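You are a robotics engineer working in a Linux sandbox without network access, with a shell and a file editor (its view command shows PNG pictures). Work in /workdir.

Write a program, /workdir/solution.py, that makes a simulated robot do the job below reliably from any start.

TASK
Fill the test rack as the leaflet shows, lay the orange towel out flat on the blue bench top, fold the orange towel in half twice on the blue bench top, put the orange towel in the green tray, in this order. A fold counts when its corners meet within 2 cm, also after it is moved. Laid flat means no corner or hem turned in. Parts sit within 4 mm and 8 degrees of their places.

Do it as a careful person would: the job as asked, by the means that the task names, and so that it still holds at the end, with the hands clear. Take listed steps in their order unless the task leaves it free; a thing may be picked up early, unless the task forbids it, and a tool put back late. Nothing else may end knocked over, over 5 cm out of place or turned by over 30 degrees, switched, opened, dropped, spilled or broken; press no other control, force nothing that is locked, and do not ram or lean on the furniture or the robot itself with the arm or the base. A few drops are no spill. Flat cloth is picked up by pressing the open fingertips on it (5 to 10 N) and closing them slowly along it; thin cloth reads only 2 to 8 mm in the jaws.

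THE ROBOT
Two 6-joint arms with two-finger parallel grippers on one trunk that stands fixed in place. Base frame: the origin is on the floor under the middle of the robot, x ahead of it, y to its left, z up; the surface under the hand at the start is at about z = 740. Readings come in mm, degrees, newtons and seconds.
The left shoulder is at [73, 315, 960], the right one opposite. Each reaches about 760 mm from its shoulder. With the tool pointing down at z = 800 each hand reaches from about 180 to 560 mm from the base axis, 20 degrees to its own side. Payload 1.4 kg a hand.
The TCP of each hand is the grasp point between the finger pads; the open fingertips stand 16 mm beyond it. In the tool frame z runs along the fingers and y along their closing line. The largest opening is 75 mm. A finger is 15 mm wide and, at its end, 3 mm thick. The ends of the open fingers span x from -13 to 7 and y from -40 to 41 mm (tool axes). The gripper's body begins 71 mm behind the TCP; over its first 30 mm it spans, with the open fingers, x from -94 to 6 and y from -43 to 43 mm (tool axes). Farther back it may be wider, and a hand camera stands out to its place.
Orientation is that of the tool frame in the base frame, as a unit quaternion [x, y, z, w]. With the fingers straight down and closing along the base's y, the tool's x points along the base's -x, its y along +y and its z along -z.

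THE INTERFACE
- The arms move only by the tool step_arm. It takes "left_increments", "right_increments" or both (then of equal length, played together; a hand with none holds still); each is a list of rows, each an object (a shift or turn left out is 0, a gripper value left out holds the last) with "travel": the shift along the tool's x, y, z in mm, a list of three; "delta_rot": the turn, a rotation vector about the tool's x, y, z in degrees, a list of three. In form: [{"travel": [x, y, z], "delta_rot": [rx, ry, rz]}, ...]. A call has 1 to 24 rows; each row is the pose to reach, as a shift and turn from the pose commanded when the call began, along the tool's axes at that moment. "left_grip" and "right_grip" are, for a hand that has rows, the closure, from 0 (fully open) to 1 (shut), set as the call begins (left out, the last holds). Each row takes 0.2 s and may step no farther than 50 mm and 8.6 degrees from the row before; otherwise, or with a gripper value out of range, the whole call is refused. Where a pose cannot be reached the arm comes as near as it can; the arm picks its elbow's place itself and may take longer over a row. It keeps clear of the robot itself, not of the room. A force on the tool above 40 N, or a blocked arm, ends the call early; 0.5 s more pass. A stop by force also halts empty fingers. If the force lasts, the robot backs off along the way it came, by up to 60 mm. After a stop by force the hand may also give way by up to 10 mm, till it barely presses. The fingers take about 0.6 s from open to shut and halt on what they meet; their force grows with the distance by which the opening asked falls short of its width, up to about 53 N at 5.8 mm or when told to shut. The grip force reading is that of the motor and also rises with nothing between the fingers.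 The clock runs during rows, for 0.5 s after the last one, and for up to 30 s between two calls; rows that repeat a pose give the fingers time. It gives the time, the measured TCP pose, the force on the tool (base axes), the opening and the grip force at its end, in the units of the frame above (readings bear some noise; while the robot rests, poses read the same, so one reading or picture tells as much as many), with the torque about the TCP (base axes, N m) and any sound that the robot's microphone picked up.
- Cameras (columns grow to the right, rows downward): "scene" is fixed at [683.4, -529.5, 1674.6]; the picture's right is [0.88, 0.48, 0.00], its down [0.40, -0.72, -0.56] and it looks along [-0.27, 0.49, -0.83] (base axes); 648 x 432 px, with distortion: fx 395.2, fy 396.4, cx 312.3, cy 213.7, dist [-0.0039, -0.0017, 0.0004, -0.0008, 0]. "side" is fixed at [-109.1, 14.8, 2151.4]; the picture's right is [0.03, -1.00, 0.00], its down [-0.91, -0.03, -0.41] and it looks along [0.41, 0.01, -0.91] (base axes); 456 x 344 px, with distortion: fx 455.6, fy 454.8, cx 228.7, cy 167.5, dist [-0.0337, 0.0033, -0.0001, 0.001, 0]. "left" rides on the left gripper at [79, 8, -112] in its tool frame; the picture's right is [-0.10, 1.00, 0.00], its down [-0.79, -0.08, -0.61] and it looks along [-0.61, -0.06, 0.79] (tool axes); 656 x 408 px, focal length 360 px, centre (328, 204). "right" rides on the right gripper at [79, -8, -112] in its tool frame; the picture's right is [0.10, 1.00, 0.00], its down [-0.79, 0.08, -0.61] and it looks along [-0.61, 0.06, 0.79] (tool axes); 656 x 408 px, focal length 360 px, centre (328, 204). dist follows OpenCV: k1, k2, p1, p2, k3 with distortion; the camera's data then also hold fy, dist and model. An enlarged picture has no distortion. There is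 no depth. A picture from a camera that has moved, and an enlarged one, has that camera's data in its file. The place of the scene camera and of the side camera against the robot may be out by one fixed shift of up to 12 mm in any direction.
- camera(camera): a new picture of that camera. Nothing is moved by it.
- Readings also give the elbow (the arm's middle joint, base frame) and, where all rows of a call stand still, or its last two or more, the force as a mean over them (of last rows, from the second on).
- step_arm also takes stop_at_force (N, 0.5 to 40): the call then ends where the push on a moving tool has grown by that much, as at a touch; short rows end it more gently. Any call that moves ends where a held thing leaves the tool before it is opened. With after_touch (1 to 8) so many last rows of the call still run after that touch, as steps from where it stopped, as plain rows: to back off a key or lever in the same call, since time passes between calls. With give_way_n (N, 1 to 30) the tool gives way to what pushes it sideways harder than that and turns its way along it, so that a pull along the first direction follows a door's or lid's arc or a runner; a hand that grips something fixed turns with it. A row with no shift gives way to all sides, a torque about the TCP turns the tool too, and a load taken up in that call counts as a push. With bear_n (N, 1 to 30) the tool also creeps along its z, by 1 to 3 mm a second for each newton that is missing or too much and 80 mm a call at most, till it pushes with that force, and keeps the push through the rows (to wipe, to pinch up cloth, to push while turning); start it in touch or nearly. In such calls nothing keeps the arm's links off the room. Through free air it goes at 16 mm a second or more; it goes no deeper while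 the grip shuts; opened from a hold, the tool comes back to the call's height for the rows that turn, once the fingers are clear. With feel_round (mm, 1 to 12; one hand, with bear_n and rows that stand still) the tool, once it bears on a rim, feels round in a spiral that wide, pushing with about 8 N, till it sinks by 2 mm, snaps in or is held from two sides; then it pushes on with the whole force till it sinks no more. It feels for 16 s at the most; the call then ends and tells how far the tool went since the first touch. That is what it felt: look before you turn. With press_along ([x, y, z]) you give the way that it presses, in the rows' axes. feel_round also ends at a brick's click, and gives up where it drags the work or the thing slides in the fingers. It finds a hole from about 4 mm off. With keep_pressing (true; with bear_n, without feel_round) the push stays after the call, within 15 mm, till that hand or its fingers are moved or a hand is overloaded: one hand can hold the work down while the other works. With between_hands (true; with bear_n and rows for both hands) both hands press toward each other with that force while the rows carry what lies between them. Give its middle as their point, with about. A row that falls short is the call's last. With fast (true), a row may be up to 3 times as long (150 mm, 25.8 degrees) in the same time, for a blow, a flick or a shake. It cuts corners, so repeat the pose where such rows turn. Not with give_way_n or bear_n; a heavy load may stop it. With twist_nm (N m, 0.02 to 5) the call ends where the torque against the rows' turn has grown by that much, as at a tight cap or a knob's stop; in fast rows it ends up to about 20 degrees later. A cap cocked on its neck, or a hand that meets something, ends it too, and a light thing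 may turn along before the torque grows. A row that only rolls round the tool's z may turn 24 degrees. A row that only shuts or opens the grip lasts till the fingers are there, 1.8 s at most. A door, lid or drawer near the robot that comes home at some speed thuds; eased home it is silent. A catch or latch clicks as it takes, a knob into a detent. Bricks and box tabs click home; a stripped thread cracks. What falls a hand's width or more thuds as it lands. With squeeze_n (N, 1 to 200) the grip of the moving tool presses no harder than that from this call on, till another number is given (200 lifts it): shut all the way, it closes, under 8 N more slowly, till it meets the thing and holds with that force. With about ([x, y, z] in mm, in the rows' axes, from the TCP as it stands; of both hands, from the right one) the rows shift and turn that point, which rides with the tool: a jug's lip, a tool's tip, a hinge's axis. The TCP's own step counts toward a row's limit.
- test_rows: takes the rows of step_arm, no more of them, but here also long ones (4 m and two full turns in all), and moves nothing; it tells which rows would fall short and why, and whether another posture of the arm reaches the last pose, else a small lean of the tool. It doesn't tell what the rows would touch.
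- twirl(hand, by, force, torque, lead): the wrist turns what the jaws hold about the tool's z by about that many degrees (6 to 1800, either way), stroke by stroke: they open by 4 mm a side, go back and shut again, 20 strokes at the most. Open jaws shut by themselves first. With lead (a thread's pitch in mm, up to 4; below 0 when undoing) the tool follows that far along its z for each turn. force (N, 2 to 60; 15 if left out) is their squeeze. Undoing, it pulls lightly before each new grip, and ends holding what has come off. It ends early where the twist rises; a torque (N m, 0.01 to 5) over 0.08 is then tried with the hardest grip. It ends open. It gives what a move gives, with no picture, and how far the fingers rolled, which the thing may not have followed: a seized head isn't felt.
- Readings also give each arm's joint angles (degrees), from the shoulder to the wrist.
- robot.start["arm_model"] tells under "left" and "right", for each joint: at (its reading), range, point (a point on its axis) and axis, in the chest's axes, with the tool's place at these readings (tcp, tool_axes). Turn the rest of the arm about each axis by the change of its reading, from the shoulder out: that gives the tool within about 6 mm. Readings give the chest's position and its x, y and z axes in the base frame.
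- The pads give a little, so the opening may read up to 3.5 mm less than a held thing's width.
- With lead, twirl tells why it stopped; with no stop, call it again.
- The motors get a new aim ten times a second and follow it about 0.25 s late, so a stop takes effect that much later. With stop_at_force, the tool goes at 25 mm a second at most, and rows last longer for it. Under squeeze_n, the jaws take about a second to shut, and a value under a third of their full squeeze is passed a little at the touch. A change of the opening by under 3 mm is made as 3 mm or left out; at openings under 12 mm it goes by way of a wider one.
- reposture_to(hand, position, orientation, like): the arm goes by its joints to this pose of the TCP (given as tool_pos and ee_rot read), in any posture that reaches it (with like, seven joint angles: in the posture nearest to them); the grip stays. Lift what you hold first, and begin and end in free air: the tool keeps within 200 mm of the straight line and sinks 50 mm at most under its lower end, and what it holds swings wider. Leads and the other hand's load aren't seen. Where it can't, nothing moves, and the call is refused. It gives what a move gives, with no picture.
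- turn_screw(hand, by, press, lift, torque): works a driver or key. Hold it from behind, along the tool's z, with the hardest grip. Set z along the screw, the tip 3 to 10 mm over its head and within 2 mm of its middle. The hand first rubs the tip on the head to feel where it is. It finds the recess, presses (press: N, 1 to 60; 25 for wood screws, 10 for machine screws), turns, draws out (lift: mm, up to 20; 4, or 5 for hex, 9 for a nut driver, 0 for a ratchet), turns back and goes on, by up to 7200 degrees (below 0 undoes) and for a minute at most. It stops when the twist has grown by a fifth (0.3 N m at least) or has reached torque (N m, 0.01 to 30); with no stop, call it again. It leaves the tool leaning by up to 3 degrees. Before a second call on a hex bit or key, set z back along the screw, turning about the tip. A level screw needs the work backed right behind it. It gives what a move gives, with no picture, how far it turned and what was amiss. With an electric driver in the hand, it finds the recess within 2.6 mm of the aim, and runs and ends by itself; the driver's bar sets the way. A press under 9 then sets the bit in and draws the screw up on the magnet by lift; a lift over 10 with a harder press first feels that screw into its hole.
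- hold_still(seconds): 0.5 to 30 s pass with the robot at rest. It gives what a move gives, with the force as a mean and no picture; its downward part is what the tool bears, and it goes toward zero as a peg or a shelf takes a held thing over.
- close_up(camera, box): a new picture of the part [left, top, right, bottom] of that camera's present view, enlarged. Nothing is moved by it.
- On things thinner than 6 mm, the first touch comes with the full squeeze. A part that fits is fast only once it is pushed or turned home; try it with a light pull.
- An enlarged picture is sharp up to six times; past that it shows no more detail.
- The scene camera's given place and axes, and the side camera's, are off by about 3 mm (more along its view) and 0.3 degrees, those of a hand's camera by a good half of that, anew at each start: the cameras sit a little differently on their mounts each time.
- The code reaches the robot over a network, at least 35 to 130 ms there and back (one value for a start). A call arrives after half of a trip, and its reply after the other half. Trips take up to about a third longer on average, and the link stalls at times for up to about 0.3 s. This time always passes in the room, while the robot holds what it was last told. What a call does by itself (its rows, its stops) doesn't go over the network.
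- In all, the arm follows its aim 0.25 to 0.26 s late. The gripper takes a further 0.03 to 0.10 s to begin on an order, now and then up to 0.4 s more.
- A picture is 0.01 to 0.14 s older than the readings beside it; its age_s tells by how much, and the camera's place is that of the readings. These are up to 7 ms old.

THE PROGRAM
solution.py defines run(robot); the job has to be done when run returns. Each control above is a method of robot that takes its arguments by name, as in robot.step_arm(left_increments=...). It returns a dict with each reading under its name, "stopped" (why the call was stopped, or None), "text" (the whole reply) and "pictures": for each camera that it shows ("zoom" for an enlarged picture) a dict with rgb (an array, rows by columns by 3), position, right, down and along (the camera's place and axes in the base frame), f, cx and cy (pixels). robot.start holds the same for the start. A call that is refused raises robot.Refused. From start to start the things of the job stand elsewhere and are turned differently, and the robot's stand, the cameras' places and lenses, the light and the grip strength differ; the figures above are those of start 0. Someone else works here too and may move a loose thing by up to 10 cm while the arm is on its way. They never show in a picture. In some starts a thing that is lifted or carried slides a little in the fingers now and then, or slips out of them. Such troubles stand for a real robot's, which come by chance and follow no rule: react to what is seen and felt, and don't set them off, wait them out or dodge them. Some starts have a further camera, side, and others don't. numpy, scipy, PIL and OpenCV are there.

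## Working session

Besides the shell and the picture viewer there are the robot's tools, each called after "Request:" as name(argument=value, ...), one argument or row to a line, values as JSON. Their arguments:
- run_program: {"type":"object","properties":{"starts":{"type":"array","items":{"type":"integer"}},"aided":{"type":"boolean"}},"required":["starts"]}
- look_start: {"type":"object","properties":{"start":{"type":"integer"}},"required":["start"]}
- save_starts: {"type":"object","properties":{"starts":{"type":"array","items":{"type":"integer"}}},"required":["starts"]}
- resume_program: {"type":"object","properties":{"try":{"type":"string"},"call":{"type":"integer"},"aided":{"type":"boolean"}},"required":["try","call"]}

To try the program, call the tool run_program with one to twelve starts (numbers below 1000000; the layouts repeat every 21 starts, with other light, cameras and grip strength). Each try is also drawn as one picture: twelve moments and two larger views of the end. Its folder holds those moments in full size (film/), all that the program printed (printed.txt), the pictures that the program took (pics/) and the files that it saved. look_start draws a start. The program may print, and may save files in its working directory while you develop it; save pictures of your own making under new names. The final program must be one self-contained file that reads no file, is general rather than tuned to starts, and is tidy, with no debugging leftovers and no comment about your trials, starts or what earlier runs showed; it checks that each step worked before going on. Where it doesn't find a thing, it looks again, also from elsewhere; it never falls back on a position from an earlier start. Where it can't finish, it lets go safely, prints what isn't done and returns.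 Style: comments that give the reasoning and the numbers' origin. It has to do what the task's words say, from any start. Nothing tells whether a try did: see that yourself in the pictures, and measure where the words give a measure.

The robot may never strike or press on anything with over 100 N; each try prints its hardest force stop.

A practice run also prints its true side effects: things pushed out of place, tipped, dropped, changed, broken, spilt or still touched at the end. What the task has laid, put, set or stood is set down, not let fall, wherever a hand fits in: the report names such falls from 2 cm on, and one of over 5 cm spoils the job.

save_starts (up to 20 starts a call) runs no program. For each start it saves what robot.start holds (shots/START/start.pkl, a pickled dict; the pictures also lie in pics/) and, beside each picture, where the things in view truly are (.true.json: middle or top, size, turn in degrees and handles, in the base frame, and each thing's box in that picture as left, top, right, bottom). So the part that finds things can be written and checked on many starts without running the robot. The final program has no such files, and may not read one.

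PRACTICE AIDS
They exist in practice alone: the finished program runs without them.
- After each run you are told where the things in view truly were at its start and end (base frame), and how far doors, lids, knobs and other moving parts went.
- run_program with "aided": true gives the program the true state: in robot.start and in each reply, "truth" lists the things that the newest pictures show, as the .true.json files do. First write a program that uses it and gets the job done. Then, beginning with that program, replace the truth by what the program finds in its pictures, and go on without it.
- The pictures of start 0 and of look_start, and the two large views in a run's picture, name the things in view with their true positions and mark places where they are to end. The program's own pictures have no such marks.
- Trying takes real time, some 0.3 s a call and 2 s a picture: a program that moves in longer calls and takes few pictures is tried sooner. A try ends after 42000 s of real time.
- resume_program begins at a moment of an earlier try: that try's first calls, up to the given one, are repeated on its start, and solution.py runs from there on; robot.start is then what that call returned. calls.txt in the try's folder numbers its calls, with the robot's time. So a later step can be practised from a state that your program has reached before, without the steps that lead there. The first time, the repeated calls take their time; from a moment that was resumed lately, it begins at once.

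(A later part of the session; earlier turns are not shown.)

```bash
cd /workdir; ls; ls src exp tools runs; wc -l src/*.py exp/*.py; cat build.sh
```

```text
__pycache__
build.sh
exp
pics
runs
shots
solution.py
src
start0
tools
v
exp:
base.py
dev.py
e1.py
e2.py
e3.py
e4.py
rackfit.py
t1.py
t2.py
t3.py
t4.py
tw.py

runs:
003_start0
004_start0
005_start0
005_start14
005_start3
005_start4
006_start1
006_start13
006_start17
006_start2
006_start24
006_start30
006_start5
006_start8
007_start1
008_start0
008_start2
009_start1
009_start10
009_start11
009_start12
009_start13
009_start3
009_start4
009_start5
009_start6
009_start7
009_start8
009_start9
010_start0
010_start1
010_start10
010_start13
010_start3
010_start5
010_start7
010_start9
011_start0
011_start1
011_start11
011_start13
011_start15
011_start18
011_start19
011_start2
011_start3
011_start5
011_start7
011_start9
012_start0
013_start2
014_start42
014_start43
014_start44
014_start45
014_start47
014_start49
014_start51
014_start55
014_start57
014_start58
014_start60
014_start62
015_start63
015_start64
015_start65
015_start67
015_start68
015_start69
015_start70
015_start73
015_start74
015_start76
015_start77
015_start80

src:
00_head.py
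10_vision.py
20_motion.py
30_calibrate.py
40_items.py
50_bench.py
60_rack.py
70_cloth.py
80_towel.py
85_fold.py
90_run.py

tools:
a1.py
a10.py
a11.py
a2.py
a3.py
a4.py
a5.py
a6.py
a7.py
a8.py
a9.py
b1.py
b2.py
b3.py
b4.py
b5.py
b6.py
b7.py
b8.py
b9.py
c1.py
c2.py
c3.py
c4.py
c5.py
c6.py
c7.py
c8.py
c9.py
d1.py
d2.py
d3.py
d4.py
d5.py
d6.py
d7.py
d8.py
fake.py
g1.py
g2.py
h1.py
h2.py
lg.py
lm.py
mont.py
rp.py
t_rack.py
u.py
   171 src/00_head.py
   257 src/10_vision.py
   284 src/20_motion.py
    66 src/30_calibrate.py
   149 src/40_items.py
   346 src/50_bench.py
   280 src/60_rack.py
   313 src/70_cloth.py
    88 src/80_towel.py
   103 src/85_fold.py
     6 src/90_run.py
    75 exp/base.py
    85 exp/dev.py
    41 exp/e1.py
    21 exp/e2.py
    54 exp/e3.py
    17 exp/e4.py
    58 exp/rackfit.py
    11 exp/t1.py
   100 exp/t2.py
   111 exp/t3.py
    75 exp/t4.py
    46 exp/tw.py
  2757 total
#!/bin/bash
# build.sh [exp files...] : dev build; build.sh final : final program
cd /workdir
if [ "$1" = final ]; then cat src/*.py | grep -v '# DEV$' > solution.py
else (cat src/*.py | sed 's/^def run(robot)/def main(robot)/'; cat exp/dev.py "$@") > solution.py; fi
python3 -m py_compile solution.py && wc -l solution.py
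```

```bash
cd /workdir; cat src/70_cloth.py src/80_towel.py
```

```text
# ---------------------------------------------------------- seeing the towel

TOWEL = np.array([275.0, 395.0])    # its sides and its thickness, measured in pictures
LAYER = 5.0
FINE = 2.0
PLAN = grid((120, 960), (-640, 860), FINE)


def fine_cell_of(points):
    index = np.rint((points - PLAN[0, 0]) / FINE).astype(int)
    return tuple(np.clip(index, 0, np.array(PLAN.shape[:2]) - 1).T)


class Outline:
    """The towel as seen from above: what a picture shows orange and none
    shows bare, on a map at the height z."""

    def __init__(self, bench, z=BENCH_Z + LAYER / 2):
        self.bench, self.z = bench, z
        self.orange, self.bare, self.lines = np.zeros((3,) + PLAN.shape[:2], bool)
        self.on_top = ndimage.binary_erosion(bench.top)[cell_of(PLAN)]
        self.cells = self.border = np.zeros((0, 2))
        self.sure = np.zeros(0, bool)   # which points of the border have bare ground beside them

    def add(self, picture, in_the_open=False):
        """Take in a picture.  `in_the_open` says that nothing stands between
        its camera and the towel, so that shadows count as bare too."""
        note("outline")  # DEV
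        points = flat(PLAN, self.z)
        pixels, seen = picture.project(points), picture.sees(points)
        orange = seen & (sample(picture.colours["orange"], pixels) > 0.5)
        self.orange |= orange
        # A hem that lies on the cloth is 8 to 15 % darker than its surroundings, the weave 3 % at most.
        light = cv2.GaussianBlur(np.log(sample(picture.smooth[..., 0], pixels) + 4), (0, 0), 0.8)
        darker = cv2.morphologyEx(light, cv2.MORPH_BLACKHAT, cv2.getStructuringElement(cv2.MORPH_ELLIPSE, (9, 9)))
        self.lines |= (darker > 0.06) & ndimage.binary_erosion(ndimage.binary_closing(orange, iterations=2), iterations=3)
        bare = ~orange if in_the_open else sample(picture.colours["bench"] + picture.colours["green"], pixels) > 0.5
        self.bare |= seen & bare
        mask = ndimage.binary_closing(self.orange & ~self.bare & self.on_top, iterations=2)
        mask = ndimage.binary_fill_holes(largest_patch(ndimage.binary_opening(mask)))
        if mask.sum() > 100:
            border = max(cv2.findContours(np.uint8(mask), cv2.RETR_EXTERNAL, cv2.CHAIN_APPROX_NONE)[0], key=len)
            border = tuple(border[:, 0, ::-1].T)
            self.cells, self.border = PLAN[mask], PLAN[border]
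            disc = np.float32(norm(grid((-30, 31), (-30, 31), FINE)) <= 30)
            self.covered = cv2.filter2D(np.float32(mask), -1, disc / disc.sum())[border]
            self.sure = ndimage.binary_dilation((self.bare | ~self.on_top) & ~mask, iterations=6)[border]
        return self

    def tips(self):
        """The points at which the outline comes to a tip, the sharpest first.
        At a true corner a quarter of the ground within 30 mm is covered."""
        covered = np.where(self.sure, self.covered, 1)
        return [self.border[k] for k in np.argsort(covered) if covered[k] < 0.4
                and k == np.where(norm(self.border - self.border[k]) < 25, covered, 1).argmin()]

    def tip(self, near):
        """The tip nearest a point, and the direction of its bisector into the towel."""
        tip = min(self.tips(), key=lambda tip: norm(tip - near), default=None)
        if tip is None or norm(tip - near) > 110:
            raise Trouble("the towel's corner is not where it was")
        inward = unit(self.cells[norm(self.cells - tip) < 45].mean(0) - tip)
        close = self.border[norm(self.border - tip) < 10]
        return close[close @ inward < (close @ inward).min() + FINE].mean(0), inward

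    def hem_share(self, start, end, slack):
        """On what share of the way from one point to another a hem shows.  It
        may be bowed, and pass the second point by `slack`."""
        edges = self.lines.copy()
        edges[fine_cell_of(self.border)] = True
        edges = ndimage.binary_dilation(edges, iterations=2)
        along, across = np.linspace(0.08, 0.8, 50)[:, None], unit(end - start)[::-1] * [1, -1]
        return max(edges[fine_cell_of(start + along * (end - start + miss * across)
                                      + 4 * along * (1 - along) * bow * across)].mean()
                   for miss in np.arange(-slack, slack + 1, 5) for bow in range(-24, 25, 4))

    def rectangle(self):
        """The pose of the smallest rectangle round it, with y along the longer
        side and pointing left, and the rectangle's sides."""
        middle, sides, yaw = cv2.minAreaRect(np.float32(self.border))
        yaw = wrap(yaw + (90 if sides[0] > sides[1] else 0), 180)
        return (flat(middle), rot_z(yaw)), np.sort(sides) + FINE / 2


def see_towel(bench, hands, z=BENCH_Z + LAYER / 2):
    """The towel's outline, from the fixed cameras and from as many views of
    these hands as it takes to have seen all of it from near, with bare ground
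    all round it, except where the other hand holds it."""
    rig, outline, close = bench.rig, Outline(bench, z), np.zeros(PLAN.shape[:2], bool)
    for camera in rig.fixed:
        outline.add(rig.look(camera))
    used = {hand: np.zeros(len(viewpoints(hand)[0])) for hand in hands}
    searched = flat(CELLS[::12, ::12][bench.top[::12, ::12]])
    for _ in range(5):
        if len(outline.border):
            wanted = ~outline.sure | ~close[fine_cell_of(outline.border)]
            for hand in set(SIDE) - set(hands):
                wanted &= norm(outline.border - rig.arms[hand].goal[0][:2]) > 150
            if wanted.mean() < 0.08:
                break
            points, weights = flat(outline.border[::8]), np.where(wanted[::8], 1, 0.1)
        else:
            points, weights = searched, np.ones(len(searched))
        scores = {hand: bench.views(hand, points, 560, 45) @ weights / (1 + used[hand]) / (
            1 + norm(viewpoints(hand)[0] - rig.arms[hand].goal[0]) / 2000) for hand in hands}
        for hand in sorted(hands, key=lambda hand: -scores[hand].max()):
            best = bench.go_to_view(hand, scores[hand])
            if best is not None:
                used[hand] += norm(viewpoints(hand)[0] - viewpoints(hand)[0][best]) < 100
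                picture = rig.look(hand)
                outline.add(picture)
                close |= picture.sees(flat(PLAN))
                break
    if not len(outline.border):
        raise Trouble("the towel is not to be seen")
    bench.towel[:] = False
    bench.towel[cell_of(outline.cells)] = True
    return outline


# -------------------------------------------------------- handling the towel

PRESS = 7.5         # the middle of the brief's 5 to 10 N
FINGER_END = np.array([2.0, 0, 16])


def touching(spot, axes):
    """The pose at which the fingertips are at a spot."""
    return spot - axes @ FINGER_END, axes


def fingertips_of(pose):
    return placed(pose, FINGER_END)


def give(hand, pose, force):
    """How far the soft arm must be sent past a contact to press with a force.
    It yields 1 mm for each newton at 325 mm from its shoulder."""
    return force * max(norm(pose[0][:2] - shoulder(hand)[:2]) / 325, 0.9) ** 2


def leaning(bench, hand, pose):
    """The pose, leaned along the arm by as little as brings it within reach
    and keeps the hand's body off the leaflet."""
    spot = fingertips_of(pose)
    axis, gap = np.cross(unit(flat(spot - shoulder(hand), 0)), UP), min(12, bench.leaflet_distance(spot) - 15)
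    for lean in sorted(range(-30, 91, 2), key=abs):
        leaned = touching(spot, turn(lean * axis) @ pose[1])
        if bench.rig.arms[hand].reaches(leaned, 1) and bench.leaflet_distance(placed(leaned, hand_points(0))).min() > gap:
            return leaned
    raise Trouble(f"the {hand} hand can't reach {spot.round()}")


def carry(bench, *stations, step=40.0, **options):
    """Take one hand, or both in step, through stations: poses by hand."""
    last = {hand: bench.rig.arms[hand].goal for hand in stations[0]}
    paths = {hand: [pose] for hand, pose in last.items()}
    for station in stations:
        count = max(len(line(last[hand], station[hand], step)) for hand in last)
        for hand, path in paths.items():
            path += [leaning(bench, hand, blend(last[hand], station[hand], (k + 1) / count)) for k in range(count)]
        last = station
    bench.rig.play({hand: eased(path)[1:] for hand, path in paths.items()}, **options)


def plan_touch(bench, hand, spot, yaw, opening):
    """The pose with both fingertips on a spot whose yaw is nearest the one
    wanted, and which leans least; None if there is none."""
    arm = bench.rig.arms[hand]
    choices = itertools.product(yaw + np.arange(-180, 180, 10), (0, 8, 16, 24, 32, 40, -10))
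    out = heading(spot - shoulder(hand))
    for turned, lean in sorted(choices, key=lambda c: abs(wrap(c[0] - yaw)) + abs(c[1])
                               + 0.05 * abs(wrap(c[0] - out))):
        pose = touching(spot, tool_axes(turned, lean))
        ends = shifted(pose, -give(hand, pose, PRESS) * UP), look_from(pose)
        if all(arm.reaches(end, 2) for end in ends) and min(
                bench.room(hand, pose, opening), bench.room(hand, ends[1])) > 5:
            return pose
    return None


def look_from(pose):
    """From here the camera sees 50 mm all round the spot, past the open fingers."""
    return shifted(pose, -100 * pose[1][:, 2])


def press(bench, poses, force, **options):
    """Bring the fingertips down on their spots.  Where they meet something
    much sooner or later than expected, the aim is set right."""
    rig, depths = bench.rig, {hand: give(hand, pose, force) for hand, pose in poses.items()}
    carry(bench, {hand: shifted(pose, 20 * UP) for hand, pose in poses.items()},
          {hand: shifted(pose, -depths[hand] * UP) for hand, pose in poses.items()}, step=15, free=False, **options)
    for _ in range(2):
        past = {hand: rig.arms[hand].pose[0][2] - rig.arms[hand].goal[0][2] for hand in poses}
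        errors = {hand: past[hand] - np.clip(past[hand], depths[hand], 1.4 * depths[hand]) for hand in poses}
        say("  press", [(hand, round(float(past[hand]), 1), round(depths[hand]), rig.arms[hand].force) for hand in poses])  # DEV
        if all(abs(errors[hand]) < 0.25 * depths[hand] for hand in poses):
            break
        carry(bench, {hand: shifted(rig.arms[hand].goal, errors[hand] * UP) for hand in poses}, free=False)


def pinch(bench, poses, opening):
    """Press the fingertips on the towel and close them; returns the hands that caught it."""
    rig = bench.rig
    press(bench, poses, PRESS, **{f"{hand}_grip": 1 - opening / MAX_OPENING for hand in poses})
    rig.grip(poses, 0, 6, squeeze_n=45)
    say("  closed", [(hand, rig.arms[hand].width, rig.reply[hand + "_gripper_force"]) for hand in poses])  # DEV
    missed = [hand for hand in poses if not holds_cloth(rig.arms[hand])]
    if missed:
        rig.grip(missed, opening)
    for _ in range(2):
        with contextlib.suppress(Trouble):      # the robot stops if the cloth slips out
            carry(bench, {hand: shifted(pose, 15 * UP) for hand, pose in poses.items()}, step=15, free=False)
            break
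    return [hand for hand in poses if hand not in missed and holds_cloth(rig.arms[hand])]


def holds_cloth(arm):
    return 1.7 < arm.width < 30     # the brief: cloth reads 2 mm or more


def check_pinch(rig, hands):
    for hand in hands:
        if not holds_cloth(rig.arms[hand]):
            raise Trouble(f"the {hand} hand does not hold the towel")


def pinch_corner(bench, hand, outline, near, turned=0):
    """Pinch the towel's corner that lies near a point.  Closing across the
    bisector folds the tip into the jaws, so that no flap hangs beside them."""
    rig, arm = bench.rig, bench.rig.arms[hand]
    for inset, opening in ((34, 56), (42, 56), (42, 72)):
        for looks in range(4):
            near, inward = outline.tip(near)
            pose = plan_touch(bench, hand, flat(near + inset * inward, BENCH_Z + LAYER), heading(inward) + turned, opening)
            if pose is None:
                raise Trouble(f"the {hand} hand can't get at the towel's corner")
            if looks and norm(look_from(pose)[0] - arm.goal[0]) < 40 and norm(turn_of(pose[1] @ arm.goal[1].T)) < 45:
                break
            bench.travel(hand, look_from(pose), MAX_OPENING)
            outline = Outline(bench).add(rig.look(hand), in_the_open=True)
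        note("pinch", hand=hand, tip=near, inward=inward, pose=pose, opening=opening)  # DEV
        own = norm(np.array(tw()["own_corners"])[:, :2] - near)  # DEV
        caught = pinch(bench, {hand: pose}, opening)
        say("pinch", hand, "corner", own.argmin(), round(own.min()), "inset", inset, "open", opening, "in", round(heading(inward)), "yaw", round(heading(np.cross(pose[1][:, 1], UP))), "lean", round(np.degrees(np.arccos(min(1, -pose[1][2, 2])))), "w", arm.width, bool(caught))  # DEV
        if caught:
            return
    raise Trouble(f"the {hand} hand does not catch the towel's corner")


def tighten(bench, longest):
    """Move the hands apart until the cloth between them holds them back;
    returns the gap between their fingertips."""
    arms = bench.rig.arms
    while True:
        sent, gap = (np.subtract(*(fingertips_of(getattr(arm, name)) for arm in arms.values())) for name in ("goal", "pose"))
        say("  tighten", round(norm(sent)), round(norm(gap)))  # DEV
        if norm(sent) - norm(gap) > 14 or norm(gap) > longest:
            return norm(gap)
        carry(bench, {hand: shifted(arm.goal, 12 * SIDE[hand] * unit(sent)) for hand, arm in arms.items()}, free=False)
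        check_pinch(bench.rig, SIDE)


def behind(pose, way, back, height):
    """The pose moved back against the way, with its fingertips at a height."""
    return touching(flat(fingertips_of(pose) - back * way, BENCH_Z + height), pose[1])


def hang(bench, ends, way, length, run, step=40.0):
    """Lift the towel, which reaches `length` below the hands, clear of the
    bench, at the place from where it will be drawn along `way` to the `ends`."""
    start = {hand: behind(pose, way, run, length + 30) for hand, pose in ends.items()}
    risen = {hand: blend(bench.rig.arms[hand].goal, pose, 0.3) for hand, pose in start.items()}
    carry(bench, {hand: behind(pose, way, 0, length) for hand, pose in risen.items()}, start, step=step, free=False)
    check_pinch(bench.rig, ends)


def draw_out(bench, ends, way, length, run):
    """Lower the hanging towel and draw it along `way`, so that it trails behind
    the hands.  They sink slowly at first: slack would let the hem turn under."""
    def station(pose, part):
        low = fingertips_of(pose)[2] - BENCH_Z
        return behind(pose, way, (run - 30) * (1 - part), length - (length - low) * part * (0.35 + 0.65 * part))

    snap("hang")  # DEV
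    parts = np.linspace(0, 1, int(np.hypot(run, length) / 22))
    carry(bench, *({hand: station(pose, part) for hand, pose in ends.items()} for part in parts), step=30, free=False)
    check_pinch(bench.rig, ends)
    snap("laid")  # DEV


def let_go(bench, hands, opening=MAX_OPENING):
    rig = bench.rig
    rig.grip(hands, opening, 2, squeeze_n=200)
    carry(bench, {hand: shifted(rig.arms[hand].goal, 90 * UP) for hand in hands}, step=20, free=False)


def put_down(bench, place):
    """After trouble: lay down what the hands still hold, and raise them."""
    rig = bench.rig
    ends = {hand: held_at(np.clip(fingertips_of(arm.goal), place - [100, 200, 0], place + [80, 200, 0]), 30,
                          heading(np.cross(arm.goal[1][:, 1], UP)))
            for hand, arm in rig.arms.items() if holds_cloth(arm)}
    if ends:
        with contextlib.suppress(Trouble):
            carry(bench, ends, step=25, free=False)
    for hand, arm in rig.arms.items():
        with contextlib.suppress(Trouble):
            rig.grip([hand], MAX_OPENING, 2, squeeze_n=200)
            carry(bench, {hand: (at_height(arm.goal[0], max(arm.goal[0][2], BENCH_Z + 130)), arm.goal[1])}, free=False)
    for hand in SIDE:
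        with contextlib.suppress(Trouble):
            bench.travel(hand, PARKED[hand])


# ---------------------------------------------------------- spreading it out

X, Y = np.eye(3)[:2]


def work_place(bench):
    """The middle of a free patch of the bench that both hands reach well."""
    points = flat(CELLS, BENCH_Z + 10)
    free = np.min([CELL * ndimage.distance_transform_edt(bench.top) + 25, bench.leaflet_distance(points),
                   box_distance(points, bench.tray), box_distance(placed(inverse(bench.rack), points), RACK_BOX) - 10], 0)
    free = ndimage.minimum_filter(free, np.int32(TOWEL / CELL) + 1)
    reach = np.max([norm(CELLS + TOWEL / 2 * [1, SIDE[hand]] - shoulder(hand)[:2]) for hand in SIDE], 0)
    score = np.minimum(free, 50) - 0.1 * reach - np.maximum(reach - 635, 0)     # 635 takes 36 degrees of lean
    score[CELLS[..., 0] - TOWEL[0] / 2 < CHEST[1, 0] + 95] = -np.inf            # room for the hands' cameras
    return flat(CELLS.reshape(-1, 2)[score.argmax()])


def held_at(point, height, yaw):
    return touching(flat(point, BENCH_Z + height), tool_axes(yaw))


def abreast(middle, gap, height, yaw):
    """Poses of both hands beside a point; the yaw is that of the right one."""
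    return {hand: held_at(middle + side * gap / 2 * Y, height, -side * yaw) for hand, side in SIDE.items()}


def open_up(bench, place, outline, keeper):
    """Take hold of the two corners of a long side; one hand keeps what it takes first.

    Hung by any point, its lowest point is a corner.  Stretched between that
    point and that corner, it hangs in two flaps that end in the corners next to it."""
    arms, taker, side = bench.rig.arms, OTHER[keeper], SIDE[keeper]
    bench.park(taker)
    tips = outline.tips()[:4]
    if not tips:
        raise Trouble("no corner of the towel shows")
    pinch_corner(bench, keeper, outline, min(tips, key=lambda tip: tip[0] - side * tip[1]))
    # The lowest corner comes down as far over as a hand that high can reach: 590 mm.
    x, length, run = place[0] - 20, norm(TOWEL) - 35, 340
    over = min(np.sqrt(590 ** 2 - (x - shoulder(keeper)[0]) ** 2) - shoulder("left")[1], 190 - side * place[1])
    ends = {keeper: held_at([x, side * (run - over)], 170, -30 * side)}
    hang(bench, ends, side * Y, length, run)
    draw_out(bench, ends, side * Y, length, run)
    outline = see_towel(bench, [taker])
    pinch_corner(bench, taker, outline, outline.border[norm(outline.border - ends[keeper][0][:2]).argmax()])
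    gap = norm(fingertips_of(arms[keeper].goal) - fingertips_of(arms[taker].goal))
    middle = place + [TOWEL[0] / 2 - 20, 35, 0]
    hang(bench, abreast(middle, gap - 40, 25, 60), X, 225, 260)
    gap = tighten(bench, norm(TOWEL) - 55)
    draw_out(bench, abreast(middle, gap, 25, 60), X, 225, 260)
    let_go(bench, [taker])
    # Only the upper flap's corner will do; the upper flap would hang over the other's hem.
    outline, held = see_towel(bench, [taker]), fingertips_of(arms[keeper].pose)[:2]
    tips = [tip for tip in outline.tips() if tip[0] < held[0] - 70 and abs(norm(tip - held) - TOWEL[1] + 50) < 70]
    shares = [outline.hem_share(tip, held, 50) for tip in tips]
    say("tips", [(np.int32(tip).tolist(), round(norm(tip - held)), round(float(outline.hem_share(tip, held, 50)), 2)) for tip in outline.tips()])  # DEV
    if max(shares, default=0) < 0.75:
        raise Trouble("no long hem of the towel lies open")
    pinch_corner(bench, taker, outline, tips[np.argmax(shares)])


def lay_flat(bench, place, way):
    """Lay the towel by the corners of a long side, which end up ahead on the
    way.  Let go 40 mm up, they open out as they sink; lower, their pleats stay."""
    middle, length, yaw = place + (TOWEL[0] / 2 - 35) * way, TOWEL[0] - 25, -45 * way[0]
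    hang(bench, abreast(middle, TOWEL[1] - 115, 40, yaw), way, length, length + 40)
    gap = tighten(bench, TOWEL[1] - 20)
    say("lay", round(gap))  # DEV
    draw_out(bench, abreast(middle, gap + 4, 40, yaw), way, length, length + 40)
    let_go(bench, list(SIDE), 60)


def open_hem(outline, last_way):
    """The left and right corner of the best long hem that lies open across the
    robot's front, and the way from the towel to it; None if there is none."""
    best = np.inf, None
    for right, left in itertools.permutations(outline.tips()[:6], 2):
        short = TOWEL[1] - norm(left - right)
        if left[1] - right[1] > 250 and -25 < short < 30 and outline.hem_share(left, right, 0) > 0.85:
            way = X * np.sign((left + right)[0] / 2 - outline.cells[:, 0].mean())
            creases = sum((norm(PLAN[outline.lines] - corner) < 70).sum() for corner in (left, right))
            cost = abs(short) + 0.1 * creases + 15 * (way @ last_way > 0)
            say("  hem", left, right, round(short), creases, round(cost))  # DEV
            if cost < best[0]:
                best = cost, ({"left": left, "right": right}, way)
    return best[1]
```

```bash
cd /workdir; cat src/85_fold.py src/90_run.py exp/dev.py exp/t4.py
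```

```text
# ------------------------------------------------------------------ folding

def steady_poses(bench, hand, spots, yaws, tilt=0.0):
    """Poses with the fingertips at some spots, all with the same least lean that
    reaches them: a change of lean on the way would twist the towel."""
    arm = bench.rig.arms[hand]
    for lean in range(0, 45, 2):
        poses = [touching(spot, rot_x(tilt) @ tool_axes(yaw, lean)) for spot, yaw in zip(spots, yaws)]
        needed = poses + [shifted(poses[0], -give(hand, poses[0], PRESS) * UP), look_from(poses[0])]
        if all(arm.reaches(pose, 1.5) for pose in needed):
            return poses
    raise Trouble(f"the {hand} hand can't reach the towel where it lies")


def look_at_spot(bench, hand, pose, z, back=100):
    """The towel's outline as a hand sees it from just before a pinch.  What
    is left of the hand's errors is then the same in the look and the pinch."""
    bench.travel(hand, shifted(pose, -back * pose[1][:, 2]), MAX_OPENING)
    return Outline(bench, z).add(bench.rig.look(hand), in_the_open=True)


def box_corners(pose, sides):
    """Near left, far left, far right and near right."""
    return placed(pose, flat(sides / 2 * [(-1, 1), (1, 1), (1, -1), (-1, -1)], 0))[:, :2]


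def fold_lengthwise(bench, place, outline, lead, height):
    """Lift the flat towel by the middles of its short hems and lay it down
    with the fold ahead.  Its own weight then brings the corners together."""
    corners, poses, ends = box_corners(*outline.rectangle()), {}, {}
    end_x = place[0] + 20
    for (hand, side), (near, far) in zip(SIDE.items(), (corners[[0, 1]], corners[[3, 2]])):
        view = outline
        for looks in range(2):
            near, far = view.tip(near)[0], view.tip(far)[0]
            along = unit(far - near)
            middle = (near + far) / 2 - lead / 2 * along
            hem = view.border[norm(view.border - middle) < 60]
            hem = hem[abs((hem - middle) @ along).argmin()]
            inward = side * along[::-1] * [1, -1]
            spot = middle + ((hem - middle) @ inward + 22) * inward
            poses[hand], ends[hand] = steady_poses(
                bench, hand, [flat(spot, BENCH_Z + LAYER), flat([end_x, spot[1] + 2 * side], BENCH_Z + height)],
                [heading(inward), -90 * side])
            if not looks:
                view = look_at_spot(bench, hand, poses[hand], BENCH_Z + LAYER / 2)
        say("hem", hand, near, far, "spot", spot, "true", np.int32(tw()["own_corners"]).tolist())  # DEV
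    if len(pinch(bench, poses, 56)) < 2:
        raise Trouble("the hands do not catch the towel's hems")
    after_pinch(bench, poses)  # DEV
    hang(bench, ends, X, 115, 180, step=20)
    draw_out(bench, ends, X, 115, 180)
    let_go(bench, list(SIDE), 56)


def packet_place(bench, place, x):
    """Where the second fold is to lie: as far right as the left hand reaches upright."""
    reach = np.sqrt(470 ** 2 - (x - shoulder("left")[0]) ** 2)
    return np.array([x, max(shoulder("left")[1] - reach, place[1] - 150)])


def fold_across(bench, place, outline, lead, off, opening):
    """Lift the strip by its middle and lay it down with the fold to the right."""
    bench.park("right")
    for looks in range(2):
        box, sides = outline.rectangle()
        spot = placed(box, np.array([-off, lead / 2, 0]))
        pose, end = steady_poses(
            bench, "left", [flat(spot, BENCH_Z + 2 * LAYER), flat(packet_place(bench, place, spot[0]), BENCH_Z + 25)],
            [heading(box[1][:, 0]), 0])
        if not looks:
            outline = look_at_spot(bench, "left", pose, BENCH_Z + LAYER, 170)
    say("strip", box[0], sides, "spot", spot, "true", np.int32(tw()["own_corners"]).tolist())  # DEV
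    if not pinch(bench, {"left": pose}, opening):
        raise Trouble("the left hand does not catch the folded towel")
    after_pinch(bench, ["left"])  # DEV
    hang(bench, {"left": end}, -Y, 170, 300, step=25)
    draw_out(bench, {"left": end}, -Y, 170, 300)
    let_go(bench, ["left"], opening)


def move_packet(bench, outline, target, height, run, tilt, opening, outside):
    """Take the packet by its second fold, with one finger on the bench beyond it
    so that all layers are caught, and lay it down with the fold at the target."""
    bench.park("left")
    for looks in range(2):
        box, sides = outline.rectangle()
        local = placed(inverse(box), flat(outline.border))
        fold = local[abs(local[:, 0]) < 12, 1].min()
        spot = placed(box, np.array([0, fold - outside + opening / 2 * np.cos(np.radians(tilt)), 0]))
        pose, end = steady_poses(
            bench, "right", [flat(spot, BENCH_Z + opening / 2 * np.sin(np.radians(tilt))), flat(target, BENCH_Z + height)],
            [heading(box[1][:, 0]), 0], tilt)
        if not looks:
            outline = look_at_spot(bench, "right", pose, BENCH_Z + 2 * LAYER, 150)
    say("packet", box[0], sides, "spot", spot)  # DEV
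    if not pinch(bench, {"right": pose}, opening):
        raise Trouble("the right hand does not catch the folded towel")
    after_pinch(bench, ["right"])  # DEV
    carry(bench, {"right": behind(pose, -Y, 60, 130)}, {"right": behind(pose, -Y, 110, 230)}, step=25, free=False)
    carry(bench, {"right": behind(end, -Y, run, 215)}, step=25, free=False)
    draw_out(bench, {"right": end}, -Y, 185, run)
    let_go(bench, ["right"], 45)
def run(robot):
    bench = Bench(Rig(robot))
    bench.get_ready()
    say("rack", bench.rack[0], *[arm.errors for arm in bench.rig.arms.values()])  # DEV
    fill_rack(bench)
    bench.park("right")


# ---- dev only
import pickle, time, traceback
np.set_printoptions(precision=1, suppress=True, linewidth=200)
LOG = []
class Logged:
    def __init__(s, robot):
        s.r = robot; s.start = robot.start; s.Refused = robot.Refused; s.t0 = time.time()
        LOG.append(dict(call='start', args={}, reply=dict(robot.start)))
    def __getattr__(s, name):
        def f(**k):
            try: r = getattr(s.r, name)(**k)
            except s.r.Refused as e:
                LOG.append(dict(call=name, args=k, refused=str(e))); raise
            q = dict(r)
            if q.get('pictures'): q['pictures'] = {c: dict(p, rgb=cv2.imencode('.jpg', p['rgb'], [cv2.IMWRITE_JPEG_QUALITY, 96, cv2.IMWRITE_JPEG_SAMPLING_FACTOR, cv2.IMWRITE_JPEG_SAMPLING_FACTOR_444])[1].tobytes()) for c, p in q['pictures'].items()}
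            LOG.append(dict(call=name, args=k, reply=q)); return r
        return f
def ncalls(): return sum(1 for l in LOG if 'reply' in l) - 1
def note(tag, **k):
    LOG.append(dict(note=tag, n=ncalls(), **k))
def say(*a):
    t = [l['reply']['time'] for l in LOG if 'reply' in l and 'time' in l['reply']][-1]
    with open('say.txt', 'a') as f: print(f'[{ncalls()} {t:.0f}s]', *a, file=f)
def truth(name):
    return [t for t in LOG[0]['reply']['truth'] if name in t['name']]
def run(robot):
    try: main(Logged(robot))
    except Exception:
        say(traceback.format_exc()[-900:]); print(traceback.format_exc().splitlines()[-1][:150])
    finally:
        pickle.dump(LOG, open('log.pkl', 'wb'))
DEV = {}
def snap(tag, cam=None):
    rig = DEV.get('rig')
    if rig is None: return
    for cam in ([cam] if cam else list(rig.fixed)[:DEV.get('cams', 1)]):
        c = DEV.get('mid', np.array([450, 150, 800.]))
        rig.look(cam, c + np.array([(x, y, z) for x in (-220, 220) for y in (-280, 280) for z in (-60, 200 if tag == 'hang' else 0)])); note('snap-' + tag)
    t = tw()
    say('snap', tag, np.int32(t['own_corners']).tolist(), t['lies_open'], 'w', [a.width for a in rig.arms.values()], 'wall', int(time.time() - DEV['t0']))
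def tw():
    for l in LOG[::-1]:
        for t in (l.get('reply') or {}).get('truth') or []:
            if t['name'] == 'orange towel': return t
def clear(bench):
    rig = bench.rig; h = 'left'
    items = {tuple(t['centre']): t for t in LOG[0]['reply']['truth'] if t['name'].startswith('sample') or 'bottle' in t['name']}
    b = truth('blue bench')[0]['top']; bench.park('right')
    for c, t in sorted(items.items(), key=lambda a: -a[0][1]):
        c = np.array(c); yaw = heading(c - shoulder(h))
        if 'vial' in t['name']: yaw = yaw + wrap(t['yaw'] - yaw, 90)
        if c[1] > b[1] + 500: continue
        try:
            if c[0] < 300: yaw += 90 if yaw < 0 else -90
            g = leaning(bench, h, (at_height(c, 780), tool_axes(yaw))); up = shifted(g, 100 * UP)
            bench.travel(h, up, 52); carry(bench, {h: g}, step=45); rig.grip([h], 0, 1)
            d = np.array([max(b[0] - 420, 130), max(b[1] + 500, 600), 900.]) if b[0] > 540 else np.array([200, b[1] + 700, 900.])
            carry(bench, {h: up}, step=45); bench.travel(h, (d, tool_axes(70))); rig.grip([h], 50, 1)
        except Trouble as t:
            say('clear', c, t); rig.jump(h, PARKED[h]); rig.grip([h], 50, 1)
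def quick(robot):
    bench = Bench(Rig(robot)); DEV.update(rig=bench.rig, t0=time.time())
    bench.get_ready(); say("rack", bench.rack[0], *[arm.errors for arm in bench.rig.arms.values()])
    bench.survey('left', lambda: True); bench.items = []; bench.place_leaflet()
    bench.racked = {hole: Item(kind, (flat(hole, -22), np.eye(3))) for kind, hole in STEPS}
    clear(bench); bench.park('left')
    return bench

class Saver(pickle.Pickler):
    def persistent_id(s, o): return o.__name__ if isinstance(o, type) and globals().get(o.__name__) is o else None
class Loader(pickle.Unpickler):
    def persistent_load(s, n): return globals()[n]
def keep(tag, **k):
    "checkpoint for resume_program"
    b = DEV['bench']; r = b.rig.robot; b.rig.robot = None
    try:
        with open(f'cp{ncalls() + DEV.get("base", 0)}.pkl', 'wb') as f: Saver(f).dump(dict(bench=b, tints=BENCH_TINTS, tag=tag, **k))
        say('CHECKPOINT', tag)
    except Exception as e: say('no checkpoint', e)
    b.rig.robot = r
def restore(robot, path):
    c = Loader(open(path, 'rb')).load(); b = c['bench']; b.rig.robot = robot; BENCH_TINTS.update(c['tints'])
    DEV.update(rig=b.rig, t0=time.time(), bench=b); return b

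import os, random
R = random.Random(os.urandom(4))
def corners(): return np.array(tw()['own_corners'])
def pairs():
    c = corners(); return 'pairs', [np.int32((c[a] - c[b])[:2]).tolist() for a, b in ((0, 3), (1, 2), (0, 1), (3, 2))]
def true_flat():
    c = corners(); d = norm(c - np.roll(c, -1, 0)); return (d > [368, 255, 368, 255]).all() and c[:, 2].max() < 765 and tw()['lies_open'] >= 0.93
def look_all(bench, tag, z=BENCH_Z + 2.5):
    o = see_towel(bench, list(SIDE), z); r, sides = o.rectangle(); note('look-' + tag)
    for h in SIDE: bench.park(h)
    snap(tag); c = corners()
    say('RECT', tag, r[0][:2], round(heading(r[1][:, 0])), sides, 'area', round(len(o.cells) * 4 / TOWEL.prod(), 3), 'true', np.int32(norm(c - np.roll(c, -1, 0))), tw()['lies_open'], *(pairs() if tag != 'flat' else ()))
    return o
def after_pinch(bench, hands):
    for h in hands: bench.rig.look(h); note('pinched')
    snap('took')
def peek(bench, hand, point, yaws, tag):
    for yaw in yaws:
        for lean in (20, 28, 36):
            pose = shifted(touching(flat(point), tool_axes(yaw, lean)), 0); pose = shifted(pose, -70 * pose[1][:, 2] + 25 * UP)
            if bench.rig.arms[hand].reaches(pose, 2) and bench.room(hand, pose) > 10:
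                bench.travel(hand, pose, 75); bench.rig.look(hand); note('peek-' + tag); break
def late(): return time.time() - DEV['t0'] > DEV['limit']
def trouble(t): say('TROUBLE', t if isinstance(t, Trouble) else traceback.format_exc()[-600:])
def spread(bench, place):
    o = see_towel(bench, list(SIDE)); way = 0 * X; lays = fails = 0; keeper = 'left'
    while not late():
        try:
            hem = open_hem(o, way) if lays < 3 and len(o.cells) * 4 > 0.7 * TOWEL.prod() else None
            if hem:
                pair, way = hem; say('REFINE', way); lays += 1
                for h in SIDE: pinch_corner(bench, h, o, pair[h], 180 * (way[0] > 0))
            else:
                say('OPEN', keeper); lays = 0; open_up(bench, place, o, keeper); way = -X; keeper = OTHER[keeper]; fails = 0
            lay_flat(bench, place, way)
        except Exception as t:
            trouble(t); put_down(bench, place); fails += 1
            if fails % 2 == 0: keeper = OTHER[keeper]
        o = look_all(bench, 'flat')
        if true_flat(): keep('flat'); return o
def within(idx, lim): return all(norm(np.array(pairs()[1][k], float)) < lim for k in idx)
def folds(bench, place, o):
    height = R.choice([15, 25]); say('FOLD1', height)
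    fold_lengthwise(bench, place, o, 20, height); o = look_all(bench, 'fold1', BENCH_Z + 5); keep('fold1')
    c = box_corners(*o.rectangle()); peek(bench, 'left', c[0], [-30], 'fold1'); bench.park('left'); peek(bench, 'right', c[3], [30], 'fold1')
    if not within((0, 1), 45): return
    off, op = R.choice([0, 15]), R.choice([56, 70]); say('FOLD2', off, op)
    fold_across(bench, place, o, 0, off, op); o = look_all(bench, 'fold2', BENCH_Z + 10); keep('fold2')
    for go in range(2):
        box = o.rectangle(); peek(bench, 'left', box_corners(*box)[0], [-45, -10], 'fold2')
        if not within(range(4), 60): return
        tilt, op = R.choice([15, 30]), R.choice([56, 70]); say('MOVE', go, tilt, op)
        if go == 0:
            move_packet(bench, o, packet_place(bench, place, box[0][0][0]), 28, 260, tilt, op, 8); o = look_all(bench, 'moved', BENCH_Z + 10)
        else:
            t = bench.tray.mean(0); DEV['mid'] = t + [0, 100, 60]
            move_packet(bench, o, t[:2] - [0, 87], 34, 270, tilt, op, 8); o = look_all(bench, 'tray', BENCH_Z + 14)
            peek(bench, 'right', box_corners(*o.rectangle())[0], [0, -30], 'tray')
            if late(): return
            pose, = steady_poses(bench, 'right', [flat(t, BENCH_Z + 20)], [0]); bench.travel('right', look_from(pose), 75)
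            pinch(bench, {'right': pose}, 60); ends = {'right': held_at(place, 30, 30)}
            hang(bench, ends, Y, 260, 100); draw_out(bench, ends, Y, 260, 100); let_go(bench, ['right'])
def towel(bench):
    place = work_place(bench); DEV['place'] = place; say('place', place)
    while not late():
        DEV['mid'] = place + 60 * UP
        try:
            o = spread(bench, place)
            if o: folds(bench, place, o)
        except Exception as t:
            trouble(t); put_down(bench, place)
def main(robot):
    bench = quick(robot); DEV.update(bench=bench, limit=3600)
    keep('racked'); towel(bench)
```

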